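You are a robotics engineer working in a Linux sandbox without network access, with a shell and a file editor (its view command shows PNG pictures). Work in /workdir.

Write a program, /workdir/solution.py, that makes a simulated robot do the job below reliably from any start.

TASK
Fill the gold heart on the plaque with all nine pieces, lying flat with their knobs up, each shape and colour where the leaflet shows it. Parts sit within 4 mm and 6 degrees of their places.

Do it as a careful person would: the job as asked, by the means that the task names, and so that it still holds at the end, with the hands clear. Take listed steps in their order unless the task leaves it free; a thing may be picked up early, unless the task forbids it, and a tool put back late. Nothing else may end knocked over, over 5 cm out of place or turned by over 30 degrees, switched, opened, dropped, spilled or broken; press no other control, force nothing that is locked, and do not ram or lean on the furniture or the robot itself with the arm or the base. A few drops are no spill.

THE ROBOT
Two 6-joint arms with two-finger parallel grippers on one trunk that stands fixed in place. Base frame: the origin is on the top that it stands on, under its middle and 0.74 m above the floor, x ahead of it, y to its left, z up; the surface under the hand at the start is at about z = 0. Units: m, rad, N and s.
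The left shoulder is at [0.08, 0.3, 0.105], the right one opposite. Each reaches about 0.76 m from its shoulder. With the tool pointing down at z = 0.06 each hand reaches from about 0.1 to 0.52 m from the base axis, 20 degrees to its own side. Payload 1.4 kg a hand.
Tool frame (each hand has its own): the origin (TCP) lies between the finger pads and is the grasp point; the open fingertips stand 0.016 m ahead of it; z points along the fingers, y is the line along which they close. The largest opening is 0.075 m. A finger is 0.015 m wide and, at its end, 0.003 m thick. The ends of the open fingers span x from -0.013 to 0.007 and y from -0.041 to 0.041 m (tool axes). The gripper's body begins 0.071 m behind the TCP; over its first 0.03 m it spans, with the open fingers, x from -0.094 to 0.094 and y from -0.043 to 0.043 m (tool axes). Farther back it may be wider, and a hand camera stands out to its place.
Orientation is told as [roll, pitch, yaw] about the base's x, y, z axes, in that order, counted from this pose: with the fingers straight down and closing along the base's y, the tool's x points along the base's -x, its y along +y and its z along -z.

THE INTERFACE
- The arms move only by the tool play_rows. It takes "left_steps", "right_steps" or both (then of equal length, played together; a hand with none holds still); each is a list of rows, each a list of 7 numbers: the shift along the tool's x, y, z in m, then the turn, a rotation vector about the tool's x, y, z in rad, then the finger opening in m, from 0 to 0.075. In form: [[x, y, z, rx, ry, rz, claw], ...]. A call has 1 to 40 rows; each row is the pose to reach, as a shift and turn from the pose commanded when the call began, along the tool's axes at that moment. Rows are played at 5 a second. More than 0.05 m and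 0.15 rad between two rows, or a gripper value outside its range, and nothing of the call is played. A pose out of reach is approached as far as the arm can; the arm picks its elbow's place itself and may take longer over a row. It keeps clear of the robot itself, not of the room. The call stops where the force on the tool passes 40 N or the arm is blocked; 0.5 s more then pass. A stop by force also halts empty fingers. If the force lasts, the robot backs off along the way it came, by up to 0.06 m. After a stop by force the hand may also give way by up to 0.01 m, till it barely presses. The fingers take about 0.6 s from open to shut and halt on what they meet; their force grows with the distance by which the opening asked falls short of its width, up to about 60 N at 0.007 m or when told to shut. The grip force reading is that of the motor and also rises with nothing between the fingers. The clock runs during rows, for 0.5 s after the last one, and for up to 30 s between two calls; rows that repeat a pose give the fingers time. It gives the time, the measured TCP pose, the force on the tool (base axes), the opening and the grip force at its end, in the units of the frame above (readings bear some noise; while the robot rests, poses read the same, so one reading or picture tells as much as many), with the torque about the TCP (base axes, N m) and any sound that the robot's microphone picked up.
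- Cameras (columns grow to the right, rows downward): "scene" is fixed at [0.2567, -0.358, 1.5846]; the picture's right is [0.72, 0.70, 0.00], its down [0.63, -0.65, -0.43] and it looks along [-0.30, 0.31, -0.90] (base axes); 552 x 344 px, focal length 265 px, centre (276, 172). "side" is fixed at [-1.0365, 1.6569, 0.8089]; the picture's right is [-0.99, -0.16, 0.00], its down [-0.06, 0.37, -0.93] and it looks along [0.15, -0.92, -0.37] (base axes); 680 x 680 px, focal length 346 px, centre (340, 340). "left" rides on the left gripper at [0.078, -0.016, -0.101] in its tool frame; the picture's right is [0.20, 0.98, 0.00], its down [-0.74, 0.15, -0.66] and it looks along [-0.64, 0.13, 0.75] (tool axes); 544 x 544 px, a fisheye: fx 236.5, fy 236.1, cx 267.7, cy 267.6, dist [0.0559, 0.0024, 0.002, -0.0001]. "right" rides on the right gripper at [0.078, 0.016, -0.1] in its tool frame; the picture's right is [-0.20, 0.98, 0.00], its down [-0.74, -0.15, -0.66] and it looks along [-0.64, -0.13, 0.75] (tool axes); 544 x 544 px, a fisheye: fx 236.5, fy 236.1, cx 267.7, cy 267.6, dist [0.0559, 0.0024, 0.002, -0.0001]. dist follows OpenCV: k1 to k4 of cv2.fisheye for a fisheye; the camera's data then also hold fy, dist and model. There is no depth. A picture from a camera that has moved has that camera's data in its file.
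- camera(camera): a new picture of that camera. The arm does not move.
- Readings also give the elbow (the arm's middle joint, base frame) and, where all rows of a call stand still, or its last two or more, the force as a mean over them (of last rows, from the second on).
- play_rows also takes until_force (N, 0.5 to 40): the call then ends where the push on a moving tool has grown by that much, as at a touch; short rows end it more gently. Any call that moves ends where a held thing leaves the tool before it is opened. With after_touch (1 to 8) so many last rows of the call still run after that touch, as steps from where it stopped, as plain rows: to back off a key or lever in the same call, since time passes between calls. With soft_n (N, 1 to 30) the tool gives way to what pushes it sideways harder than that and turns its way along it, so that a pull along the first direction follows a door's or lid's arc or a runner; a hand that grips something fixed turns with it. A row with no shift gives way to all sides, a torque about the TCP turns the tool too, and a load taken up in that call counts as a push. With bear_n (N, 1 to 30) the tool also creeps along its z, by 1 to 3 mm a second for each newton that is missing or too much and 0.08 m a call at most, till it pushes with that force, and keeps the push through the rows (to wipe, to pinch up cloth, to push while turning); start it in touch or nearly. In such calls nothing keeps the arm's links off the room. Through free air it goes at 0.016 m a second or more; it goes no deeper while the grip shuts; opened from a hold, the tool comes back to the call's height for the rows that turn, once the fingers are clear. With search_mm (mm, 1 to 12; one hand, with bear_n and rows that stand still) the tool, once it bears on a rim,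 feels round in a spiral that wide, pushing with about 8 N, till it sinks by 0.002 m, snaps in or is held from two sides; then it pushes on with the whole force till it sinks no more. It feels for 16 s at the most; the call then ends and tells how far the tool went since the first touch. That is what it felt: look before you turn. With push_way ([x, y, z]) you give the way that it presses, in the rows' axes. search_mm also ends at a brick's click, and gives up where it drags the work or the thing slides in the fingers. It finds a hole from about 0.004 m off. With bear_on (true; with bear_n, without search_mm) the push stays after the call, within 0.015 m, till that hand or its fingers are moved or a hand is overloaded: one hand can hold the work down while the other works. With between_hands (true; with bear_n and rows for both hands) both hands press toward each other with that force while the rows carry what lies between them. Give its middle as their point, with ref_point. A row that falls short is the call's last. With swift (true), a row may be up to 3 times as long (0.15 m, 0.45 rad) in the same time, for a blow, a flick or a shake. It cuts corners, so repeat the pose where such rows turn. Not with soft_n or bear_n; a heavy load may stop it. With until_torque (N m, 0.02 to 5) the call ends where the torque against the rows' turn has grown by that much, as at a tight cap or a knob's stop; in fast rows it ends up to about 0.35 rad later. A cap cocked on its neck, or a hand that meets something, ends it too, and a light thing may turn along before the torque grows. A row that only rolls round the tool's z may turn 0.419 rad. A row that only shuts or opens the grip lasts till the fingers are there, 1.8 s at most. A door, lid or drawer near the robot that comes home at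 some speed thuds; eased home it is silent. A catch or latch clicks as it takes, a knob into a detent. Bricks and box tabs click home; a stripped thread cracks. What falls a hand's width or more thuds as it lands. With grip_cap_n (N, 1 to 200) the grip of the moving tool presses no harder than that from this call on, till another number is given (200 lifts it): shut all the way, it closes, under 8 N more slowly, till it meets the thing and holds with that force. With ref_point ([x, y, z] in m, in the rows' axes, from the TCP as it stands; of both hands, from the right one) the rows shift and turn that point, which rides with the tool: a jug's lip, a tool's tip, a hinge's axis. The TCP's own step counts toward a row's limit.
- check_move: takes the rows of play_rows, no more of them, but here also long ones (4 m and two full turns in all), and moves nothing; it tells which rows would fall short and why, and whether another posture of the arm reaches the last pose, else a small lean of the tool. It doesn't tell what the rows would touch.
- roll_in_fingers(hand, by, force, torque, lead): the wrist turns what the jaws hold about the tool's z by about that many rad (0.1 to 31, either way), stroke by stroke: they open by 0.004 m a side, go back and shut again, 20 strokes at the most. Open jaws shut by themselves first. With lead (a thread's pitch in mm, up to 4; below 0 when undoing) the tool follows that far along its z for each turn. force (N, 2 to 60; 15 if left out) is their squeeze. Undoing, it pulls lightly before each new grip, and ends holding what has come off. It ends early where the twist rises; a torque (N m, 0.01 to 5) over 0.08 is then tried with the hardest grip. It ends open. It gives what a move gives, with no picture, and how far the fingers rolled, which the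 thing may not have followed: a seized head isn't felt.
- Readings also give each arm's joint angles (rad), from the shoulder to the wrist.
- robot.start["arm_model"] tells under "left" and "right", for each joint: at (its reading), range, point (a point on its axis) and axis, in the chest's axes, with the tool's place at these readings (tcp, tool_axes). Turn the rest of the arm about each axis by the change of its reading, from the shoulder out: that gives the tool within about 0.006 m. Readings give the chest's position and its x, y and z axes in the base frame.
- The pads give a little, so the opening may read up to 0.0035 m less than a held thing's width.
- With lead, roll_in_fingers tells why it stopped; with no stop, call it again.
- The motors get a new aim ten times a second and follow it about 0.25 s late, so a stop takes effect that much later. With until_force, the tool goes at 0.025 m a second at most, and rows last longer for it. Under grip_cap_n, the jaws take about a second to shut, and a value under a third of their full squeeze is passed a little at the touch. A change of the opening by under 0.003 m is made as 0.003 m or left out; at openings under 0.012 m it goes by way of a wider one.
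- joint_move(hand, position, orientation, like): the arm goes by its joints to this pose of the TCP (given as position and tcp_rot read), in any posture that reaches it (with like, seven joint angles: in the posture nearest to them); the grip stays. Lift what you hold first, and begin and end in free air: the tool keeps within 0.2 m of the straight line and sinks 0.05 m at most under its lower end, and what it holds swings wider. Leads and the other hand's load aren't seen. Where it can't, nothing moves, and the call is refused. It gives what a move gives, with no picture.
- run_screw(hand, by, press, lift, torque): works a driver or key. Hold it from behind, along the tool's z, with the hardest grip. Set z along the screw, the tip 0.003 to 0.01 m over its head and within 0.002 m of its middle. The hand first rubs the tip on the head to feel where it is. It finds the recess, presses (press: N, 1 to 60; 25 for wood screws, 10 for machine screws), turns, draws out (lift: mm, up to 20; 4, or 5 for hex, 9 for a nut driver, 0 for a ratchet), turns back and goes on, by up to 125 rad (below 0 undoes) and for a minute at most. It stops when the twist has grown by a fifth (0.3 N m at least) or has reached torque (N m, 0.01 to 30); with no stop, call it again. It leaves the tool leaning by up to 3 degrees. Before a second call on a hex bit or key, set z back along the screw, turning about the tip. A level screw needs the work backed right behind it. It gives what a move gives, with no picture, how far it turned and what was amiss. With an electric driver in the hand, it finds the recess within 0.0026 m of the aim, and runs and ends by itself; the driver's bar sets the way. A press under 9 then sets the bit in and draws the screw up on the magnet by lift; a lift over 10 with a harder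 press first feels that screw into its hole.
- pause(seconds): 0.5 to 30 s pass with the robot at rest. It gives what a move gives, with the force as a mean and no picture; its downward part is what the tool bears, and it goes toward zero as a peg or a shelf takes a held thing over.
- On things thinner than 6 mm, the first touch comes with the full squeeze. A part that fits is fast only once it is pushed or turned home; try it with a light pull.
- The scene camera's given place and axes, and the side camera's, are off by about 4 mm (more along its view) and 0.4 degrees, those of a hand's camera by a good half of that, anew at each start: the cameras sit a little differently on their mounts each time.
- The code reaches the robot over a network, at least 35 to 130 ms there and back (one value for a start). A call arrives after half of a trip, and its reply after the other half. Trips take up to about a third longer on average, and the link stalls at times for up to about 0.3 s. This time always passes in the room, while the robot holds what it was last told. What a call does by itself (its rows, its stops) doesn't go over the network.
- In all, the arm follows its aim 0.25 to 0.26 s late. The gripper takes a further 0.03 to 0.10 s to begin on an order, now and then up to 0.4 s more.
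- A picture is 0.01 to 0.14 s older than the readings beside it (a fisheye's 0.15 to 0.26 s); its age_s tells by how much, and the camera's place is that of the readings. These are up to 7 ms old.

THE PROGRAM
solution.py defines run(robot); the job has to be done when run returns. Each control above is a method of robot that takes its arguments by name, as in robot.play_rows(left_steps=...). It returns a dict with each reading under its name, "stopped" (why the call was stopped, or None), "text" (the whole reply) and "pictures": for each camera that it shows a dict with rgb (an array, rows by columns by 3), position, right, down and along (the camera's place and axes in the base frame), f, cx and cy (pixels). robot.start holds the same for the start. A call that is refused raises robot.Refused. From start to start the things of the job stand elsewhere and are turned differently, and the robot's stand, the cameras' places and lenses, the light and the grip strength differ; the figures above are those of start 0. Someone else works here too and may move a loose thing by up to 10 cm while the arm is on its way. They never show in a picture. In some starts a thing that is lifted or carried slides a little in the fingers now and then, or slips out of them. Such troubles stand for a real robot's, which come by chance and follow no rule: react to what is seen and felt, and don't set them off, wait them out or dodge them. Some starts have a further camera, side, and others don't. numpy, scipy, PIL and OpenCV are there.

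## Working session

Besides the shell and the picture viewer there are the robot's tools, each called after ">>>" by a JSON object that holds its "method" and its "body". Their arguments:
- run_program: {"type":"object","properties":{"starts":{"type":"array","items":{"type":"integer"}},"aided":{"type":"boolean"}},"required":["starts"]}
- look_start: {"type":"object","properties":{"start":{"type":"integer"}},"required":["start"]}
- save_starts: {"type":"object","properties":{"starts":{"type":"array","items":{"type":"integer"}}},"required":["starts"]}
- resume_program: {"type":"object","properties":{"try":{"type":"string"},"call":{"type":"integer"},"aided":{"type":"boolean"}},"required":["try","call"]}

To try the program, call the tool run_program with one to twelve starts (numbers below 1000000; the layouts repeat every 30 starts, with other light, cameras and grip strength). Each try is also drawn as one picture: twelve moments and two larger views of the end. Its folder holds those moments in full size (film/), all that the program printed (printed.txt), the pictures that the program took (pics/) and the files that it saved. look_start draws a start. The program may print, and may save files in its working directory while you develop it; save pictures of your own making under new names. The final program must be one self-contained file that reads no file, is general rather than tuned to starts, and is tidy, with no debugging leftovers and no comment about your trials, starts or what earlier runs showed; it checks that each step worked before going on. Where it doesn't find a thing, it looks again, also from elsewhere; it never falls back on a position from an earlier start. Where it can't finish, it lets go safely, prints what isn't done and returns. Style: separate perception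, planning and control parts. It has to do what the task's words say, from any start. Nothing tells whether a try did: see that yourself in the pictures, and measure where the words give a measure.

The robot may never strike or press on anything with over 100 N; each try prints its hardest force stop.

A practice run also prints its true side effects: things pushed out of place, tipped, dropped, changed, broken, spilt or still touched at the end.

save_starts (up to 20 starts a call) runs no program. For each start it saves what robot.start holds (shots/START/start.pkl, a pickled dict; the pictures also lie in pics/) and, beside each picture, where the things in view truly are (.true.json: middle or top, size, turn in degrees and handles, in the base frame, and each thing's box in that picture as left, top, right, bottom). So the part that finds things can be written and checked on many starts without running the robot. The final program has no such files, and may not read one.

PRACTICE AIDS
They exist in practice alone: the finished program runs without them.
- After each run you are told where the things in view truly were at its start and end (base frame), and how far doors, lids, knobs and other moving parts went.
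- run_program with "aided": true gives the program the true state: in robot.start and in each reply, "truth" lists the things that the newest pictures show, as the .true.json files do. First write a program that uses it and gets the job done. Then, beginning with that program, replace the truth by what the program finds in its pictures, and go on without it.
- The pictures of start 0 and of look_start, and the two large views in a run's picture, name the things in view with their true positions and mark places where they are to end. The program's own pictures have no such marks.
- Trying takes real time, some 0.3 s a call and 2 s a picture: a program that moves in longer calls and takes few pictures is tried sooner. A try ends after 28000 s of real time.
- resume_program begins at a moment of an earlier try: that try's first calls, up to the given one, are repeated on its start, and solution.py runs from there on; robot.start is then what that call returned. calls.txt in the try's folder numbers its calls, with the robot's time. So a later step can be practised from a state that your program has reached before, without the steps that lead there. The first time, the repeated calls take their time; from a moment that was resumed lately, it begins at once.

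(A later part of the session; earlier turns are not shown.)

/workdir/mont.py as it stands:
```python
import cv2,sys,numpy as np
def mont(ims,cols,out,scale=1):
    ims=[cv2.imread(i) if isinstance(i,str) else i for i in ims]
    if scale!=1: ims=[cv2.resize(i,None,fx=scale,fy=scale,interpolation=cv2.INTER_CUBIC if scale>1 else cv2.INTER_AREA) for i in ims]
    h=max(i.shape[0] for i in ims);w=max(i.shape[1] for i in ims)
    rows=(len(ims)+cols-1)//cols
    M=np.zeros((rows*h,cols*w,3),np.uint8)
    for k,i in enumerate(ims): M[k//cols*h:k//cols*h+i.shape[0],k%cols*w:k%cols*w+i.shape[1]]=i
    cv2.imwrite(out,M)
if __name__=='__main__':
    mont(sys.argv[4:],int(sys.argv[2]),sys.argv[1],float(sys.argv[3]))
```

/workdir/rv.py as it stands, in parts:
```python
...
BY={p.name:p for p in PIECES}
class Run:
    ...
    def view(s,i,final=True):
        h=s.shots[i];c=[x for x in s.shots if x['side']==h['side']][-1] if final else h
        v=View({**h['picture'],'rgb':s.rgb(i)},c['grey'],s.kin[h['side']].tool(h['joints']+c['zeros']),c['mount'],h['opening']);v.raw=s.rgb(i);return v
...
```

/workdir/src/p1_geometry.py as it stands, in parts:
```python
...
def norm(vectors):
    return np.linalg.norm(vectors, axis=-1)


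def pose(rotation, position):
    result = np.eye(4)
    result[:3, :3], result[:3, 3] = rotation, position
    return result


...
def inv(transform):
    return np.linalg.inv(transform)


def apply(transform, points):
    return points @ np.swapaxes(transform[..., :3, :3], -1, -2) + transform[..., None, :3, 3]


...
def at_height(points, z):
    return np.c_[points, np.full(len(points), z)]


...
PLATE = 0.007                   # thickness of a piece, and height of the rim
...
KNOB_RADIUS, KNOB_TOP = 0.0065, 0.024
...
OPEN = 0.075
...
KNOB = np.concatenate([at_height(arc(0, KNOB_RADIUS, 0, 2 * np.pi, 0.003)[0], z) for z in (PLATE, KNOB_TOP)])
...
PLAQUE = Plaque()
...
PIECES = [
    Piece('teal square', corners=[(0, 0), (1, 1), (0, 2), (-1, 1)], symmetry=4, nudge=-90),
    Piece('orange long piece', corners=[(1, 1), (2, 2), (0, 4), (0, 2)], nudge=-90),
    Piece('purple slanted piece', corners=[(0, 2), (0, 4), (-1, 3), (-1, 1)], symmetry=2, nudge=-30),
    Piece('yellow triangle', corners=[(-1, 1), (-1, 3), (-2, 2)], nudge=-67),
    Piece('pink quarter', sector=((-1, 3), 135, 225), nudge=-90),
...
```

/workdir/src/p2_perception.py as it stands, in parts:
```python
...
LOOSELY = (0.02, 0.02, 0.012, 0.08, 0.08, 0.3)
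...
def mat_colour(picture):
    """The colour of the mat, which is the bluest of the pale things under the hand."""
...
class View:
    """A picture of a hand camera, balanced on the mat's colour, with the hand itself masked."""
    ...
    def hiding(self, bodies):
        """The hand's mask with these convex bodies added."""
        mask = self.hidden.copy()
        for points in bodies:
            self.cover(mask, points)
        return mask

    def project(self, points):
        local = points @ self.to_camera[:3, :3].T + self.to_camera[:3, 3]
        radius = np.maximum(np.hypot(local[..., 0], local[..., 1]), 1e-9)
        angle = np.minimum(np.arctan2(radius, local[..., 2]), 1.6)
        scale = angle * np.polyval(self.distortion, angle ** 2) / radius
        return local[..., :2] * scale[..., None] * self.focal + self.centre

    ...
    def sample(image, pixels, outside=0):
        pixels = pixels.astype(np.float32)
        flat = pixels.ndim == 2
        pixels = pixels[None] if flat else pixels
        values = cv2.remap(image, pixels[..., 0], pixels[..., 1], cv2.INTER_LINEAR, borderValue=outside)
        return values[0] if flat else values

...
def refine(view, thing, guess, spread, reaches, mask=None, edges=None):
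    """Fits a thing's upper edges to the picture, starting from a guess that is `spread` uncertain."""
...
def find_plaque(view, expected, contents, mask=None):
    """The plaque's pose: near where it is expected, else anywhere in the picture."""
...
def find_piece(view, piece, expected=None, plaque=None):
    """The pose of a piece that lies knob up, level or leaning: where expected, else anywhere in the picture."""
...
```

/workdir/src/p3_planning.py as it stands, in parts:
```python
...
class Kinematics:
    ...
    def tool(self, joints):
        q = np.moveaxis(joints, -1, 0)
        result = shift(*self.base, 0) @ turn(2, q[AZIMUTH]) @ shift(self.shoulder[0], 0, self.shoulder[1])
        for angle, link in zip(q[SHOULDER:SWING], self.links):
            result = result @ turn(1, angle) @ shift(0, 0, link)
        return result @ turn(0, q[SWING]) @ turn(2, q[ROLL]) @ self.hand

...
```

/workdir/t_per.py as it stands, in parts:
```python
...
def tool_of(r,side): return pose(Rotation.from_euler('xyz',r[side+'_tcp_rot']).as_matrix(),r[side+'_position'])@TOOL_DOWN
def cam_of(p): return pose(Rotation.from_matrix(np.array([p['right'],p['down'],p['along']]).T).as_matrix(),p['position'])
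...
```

```bash
cd /workdir; cat > cdata.py <<'E'
from rv import *
import collections
from t_per import tool_of,cam_of
D=collections.defaultdict(list)
def add(v,p,T,tag):
    m=v.hiding([apply(T,KNOB*1.15)]);im=cv2.GaussianBlur(v.image,(0,0),1.0)
    px=v.project(apply(T,at_height(np.r_[p.inside*0.85,p.inside*0.65],PLATE)));ok=v.sample(m,px,1)==0
    D[p.colour].append(v.sample(im,px)[ok][::3])
    px=v.project(apply(T,np.array([[0,0,KNOB_TOP],[0.002,0,KNOB_TOP],[0,0.002,KNOB_TOP]])));D['wood'].append(v.sample(im,px)[v.sample(v.hidden,px,1)==0])
def addpl(v,T):
    im=cv2.GaussianBlur(v.image,(0,0),1.0)
    for c,pts in (('gold',at_height(PLAQUE.inside,PLATE)),('white',at_height(PLAQUE.outside[:100],0))):
        px=v.project(apply(T,pts));ok=v.sample(v.hidden,px,1)==0;D[c].append(v.sample(im,px)[ok][::4])
for k in range(30):
    st=pickle.load(open(f'shots/{k}/start.pkl','rb'))
    for side in('left','right'):
        pic=st['pictures'][side];tool=tool_of(st,side);v=View(pic,mat_colour(pic),tool,inv(tool)@cam_of(pic),OPEN)
        f=find_plaque(v,None,{})
        if f: addpl(v,f.pose)
        for p in PIECES:
            fp=find_piece(v,p,None,f.pose if f else None)
            if fp and norm(fp.pose[:3,3]-v.camera[:3,3])<0.33: add(v,p,fp.pose,k)
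r=Run('011')
for i,(p,g) in list(r.held.items())[::2]: v=r.view(i);add(v,p,v.tool@g,0)
p=BY['yellow triangle']
for i in (46,48,50,52,54):
    v=r.view(i);add(v,p,refine(v,p,refine(v,p,r.shots[i]['loose'][p.name],LOOSELY,(7,5,3)).pose,LOOSELY,(3,2)).pose,0)
for i in (15,17,32,33,36):
    v=r.view(i);addpl(v,find_plaque(v,r.shots[i]['plaque'],{}).pose)
pickle.dump({c:np.concatenate(d) for c,d in D.items()},open('cdata.pkl','wb'))
E
time python3 cdata.py; cat > q.py <<'E'
import pickle,numpy as np,cv2
D=pickle.load(open('cdata.pkl','rb'))
ims=[]
for name,f in (('log',lambda p:np.log(np.maximum(p,.01))),('log+.12',lambda p:np.log(p+.12)),('log+.25',lambda p:np.log(p+.25)),('log+.12max',lambda p:np.log(p+.15*p.max(1,keepdims=True)+0.03))):
    im=np.full((800,900,3),255,np.uint8);sc=1/np.abs((f(D['red'])[:,0]-f(D['red'])[:,1]).mean())*330
    for c,p in D.items():
        l=f(p);ch=l[:,::2]-l[:,1:2];col=(np.median(p,0)[::-1]*140).clip(0,255).tolist() if c not in('gold','wood','white') else dict(gold=(0,0,0),wood=(30,70,120),white=(150,150,150))[c]
        for a in ch[::max(1,len(ch)//1200)]: cv2.circle(im,(int(350+a[0]*sc),int(270-a[1]*sc)),1,col,-1)
    cv2.putText(im,name,(10,20),0,.7,(0,0,0));cv2.circle(im,(350,270),5,(0,0,0));ims.append(im)
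cv2.imwrite('v/a.png',np.vstack([np.hstack(ims[:2]),np.hstack(ims[2:])]))
E
python3 q.py
```

```text
real	2m2.802s
user	2m2.623s
sys	0m0.596s
```

View /workdir/v/a.png

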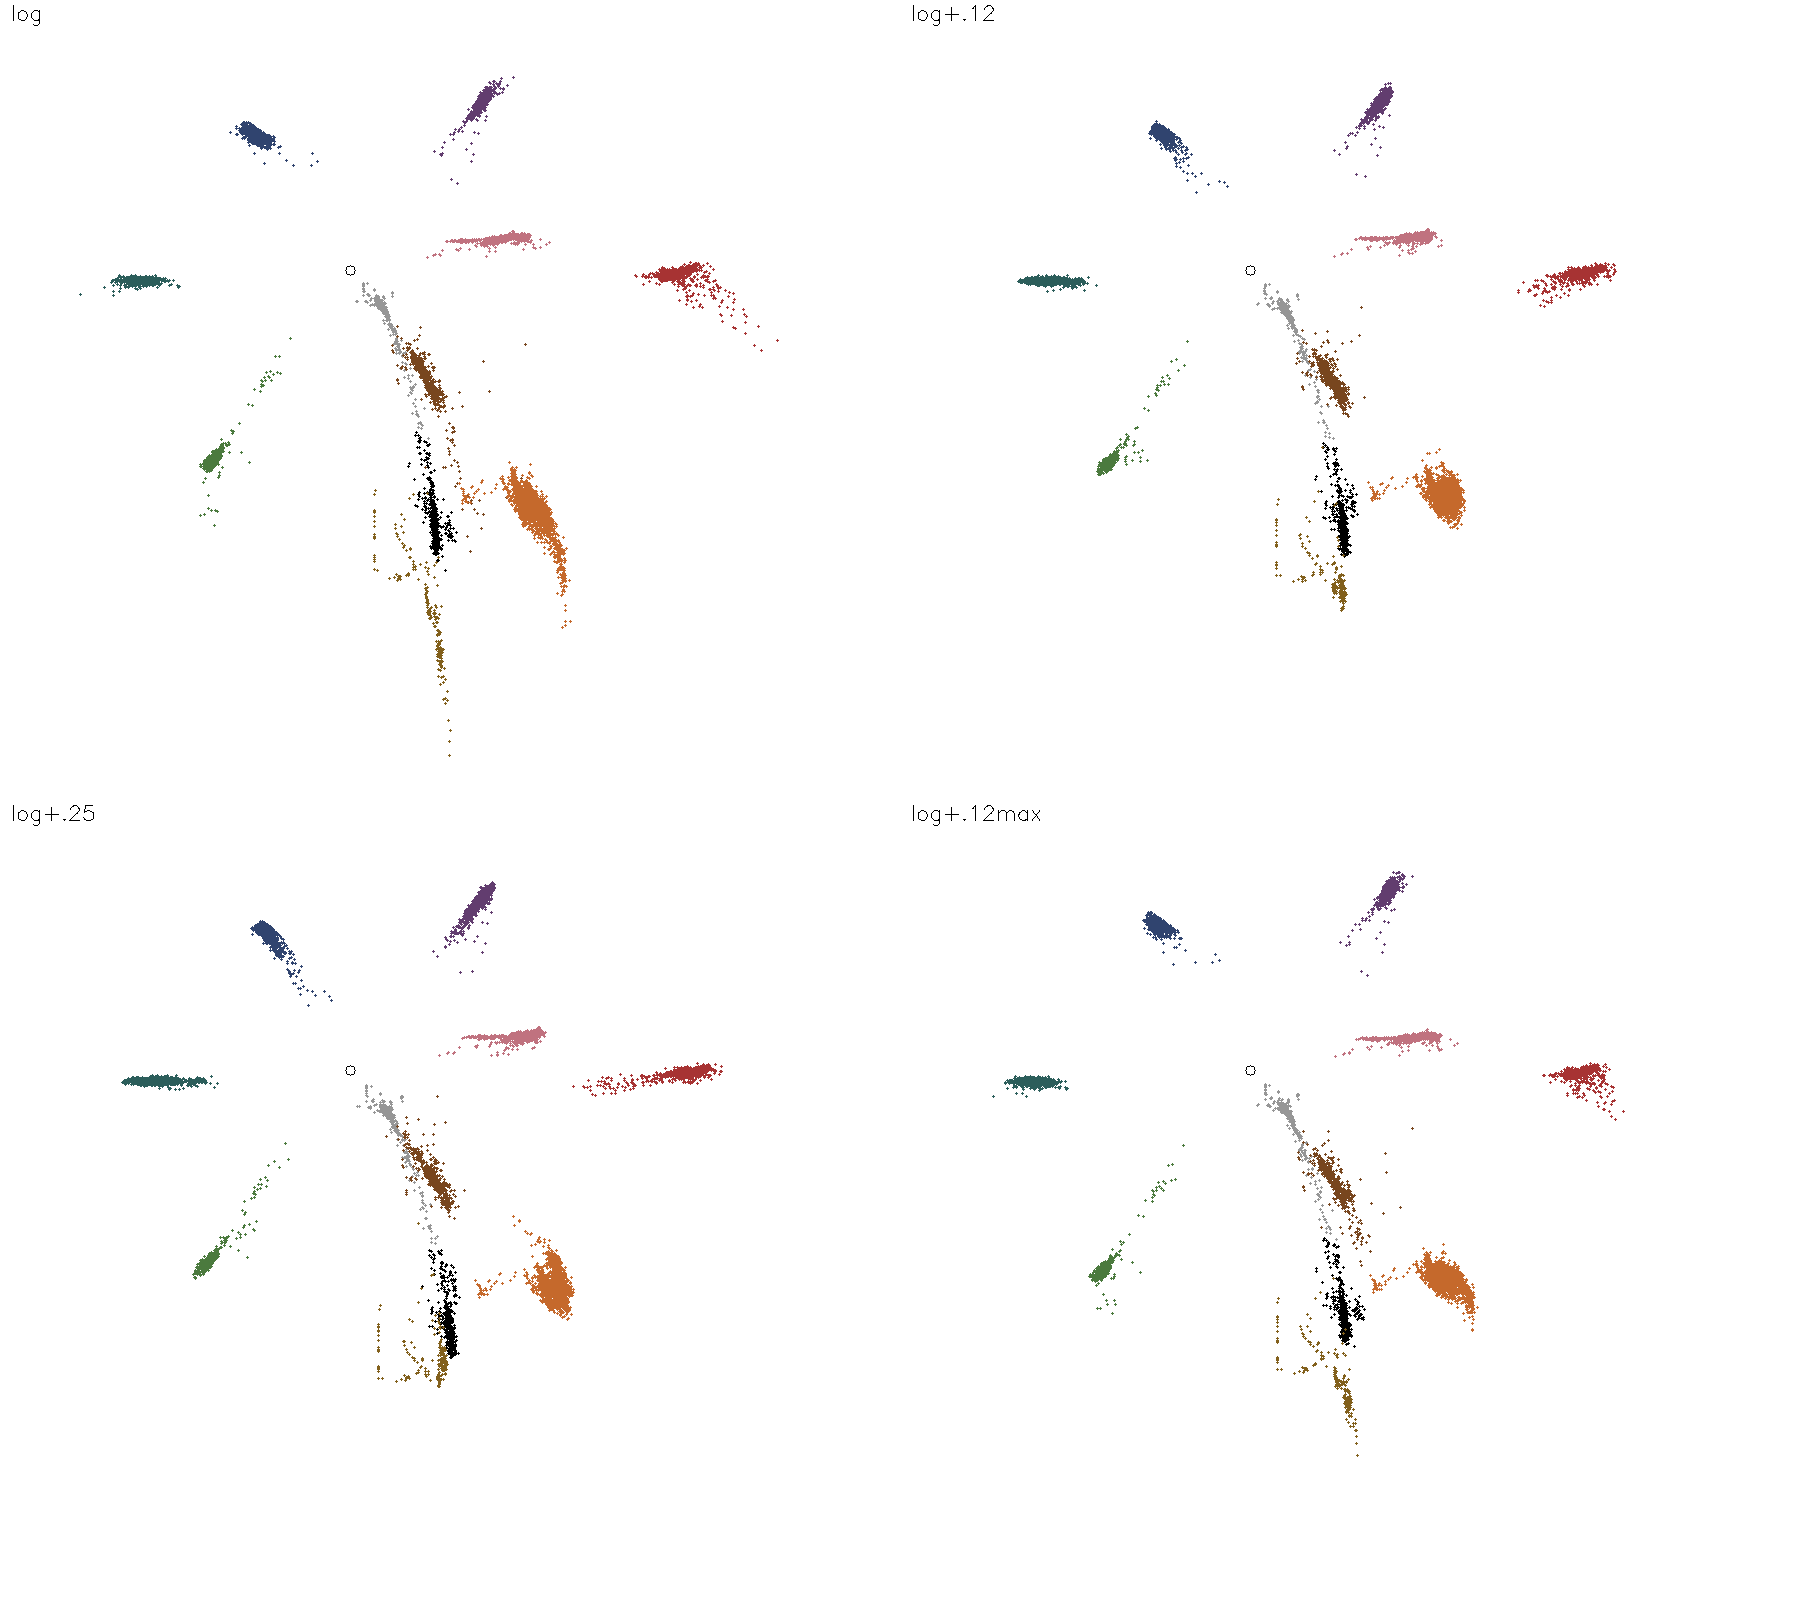

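```bash
cd /workdir; cat > q.py <<'E'
import pickle,numpy as np
np.set_printoptions(precision=2,suppress=True)
D=pickle.load(open('cdata.pkl','rb'))
for c,p in D.items():
    l=np.log(p+0.09);ch=l[:,::2]-l[:,1:2];b=p.sum(1)/3
    print(c,len(p),np.median(ch,0))
    q=np.percentile(b,[0,1,4,15,50,85,96,99,100])
    print('   ',*[f'{(lo+hi)/2:.2f}:{np.median(ch[(b>=lo)&(b<=hi)],0)}' for lo,hi in zip(q,q[1:])])
E
python3 q.py
```

```text
gold 481 [ 0.28 -0.78]
    0.41:[ 0.32 -0.71] 0.48:[ 0.32 -0.73] 0.64:[ 0.29 -0.78] 0.85:[ 0.28 -0.81] 0.97:[ 0.28 -0.79] 1.06:[ 0.28 -0.75] 1.13:[ 0.23 -0.64] 1.20:[ 0.25 -0.6 ]
white 391 [ 0.11 -0.12]
    0.57:[ 0.17 -0.23] 0.66:[ 0.15 -0.21] 0.87:[ 0.13 -0.17] 1.16:[ 0.11 -0.13] 1.35:[ 0.11 -0.12] 1.46:[ 0.11 -0.11] 1.55:[ 0.1 -0.1] 1.59:[ 0.06 -0.09]
purple 1605 [0.41 0.53]
    0.32:[0.37 0.48] 0.40:[0.4 0.5] 0.49:[0.4  0.52] 0.59:[0.41 0.53] 0.73:[0.42 0.53] 0.87:[0.41 0.53] 0.94:[0.42 0.53] 1.00:[0.41 0.51]
wood 583 [ 0.25 -0.33]
    0.08:[ 0.25 -0.31] 0.12:[ 0.25 -0.37] 0.26:[ 0.25 -0.32] 0.65:[ 0.27 -0.37] 1.01:[ 0.24 -0.33] 1.13:[ 0.22 -0.3 ] 1.22:[ 0.22 -0.31] 1.31:[ 0.16 -0.27]
blue 1101 [-0.28  0.42]
    0.18:[-0.21  0.32] 0.26:[-0.24  0.37] 0.38:[-0.27  0.4 ] 0.49:[-0.28  0.43] 0.60:[-0.28  0.43] 0.68:[-0.28  0.42] 0.73:[-0.28  0.41] 0.80:[-0.27  0.41]
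green 496 [-0.43 -0.59]
    0.22:[-0.36 -0.61] 0.34:[-0.39 -0.59] 0.49:[-0.42 -0.59] 0.58:[-0.43 -0.59] 0.65:[-0.43 -0.59] 0.71:[-0.43 -0.58] 0.77:[-0.42 -0.58] 0.80:[-0.29 -0.38]
red 839 [ 1.02 -0.01]
    0.18:[ 0.97 -0.11] 0.23:[ 0.95 -0.07] 0.40:[ 1.   -0.03] 0.59:[ 1.03 -0.01] 0.66:[ 1.03 -0.01] 0.70:[ 1.02 -0.01] 0.72:[ 1.04 -0.01] 0.74:[ 1.03 -0.02]
pink 1136 [0.51 0.1 ]
    0.35:[0.53 0.07] 0.50:[0.54 0.09] 0.67:[0.55 0.1 ] 0.91:[0.52 0.1 ] 1.08:[0.49 0.1 ] 1.18:[0.5  0.11] 1.23:[0.5 0.1] 1.26:[0.51 0.11]
orange 2242 [ 0.6  -0.71]
    0.30:[ 0.64 -0.72] 0.40:[ 0.65 -0.74] 0.50:[ 0.64 -0.71] 0.71:[ 0.61 -0.71] 0.84:[ 0.58 -0.71] 0.87:[ 0.56 -0.69] 0.89:[ 0.56 -0.66] 0.92:[ 0.59 -0.67]
teal 969 [-0.63 -0.04]
    0.24:[-0.55 -0.04] 0.29:[-0.55 -0.04] 0.38:[-0.57 -0.04] 0.50:[-0.62 -0.03] 0.62:[-0.65 -0.04] 0.74:[-0.65 -0.03] 0.78:[-0.64 -0.04] 0.80:[-0.63 -0.04]
yellow 224 [ 0.27 -1.  ]
    0.28:[ 0.3  -1.05] 0.34:[ 0.29 -0.99] 0.42:[ 0.28 -1.02] 0.53:[ 0.28 -1.03] 0.77:[ 0.25 -0.98] 0.96:[ 0.18 -0.88] 1.00:[ 0.17 -0.84] 1.01:[ 0.15 -0.82]
```

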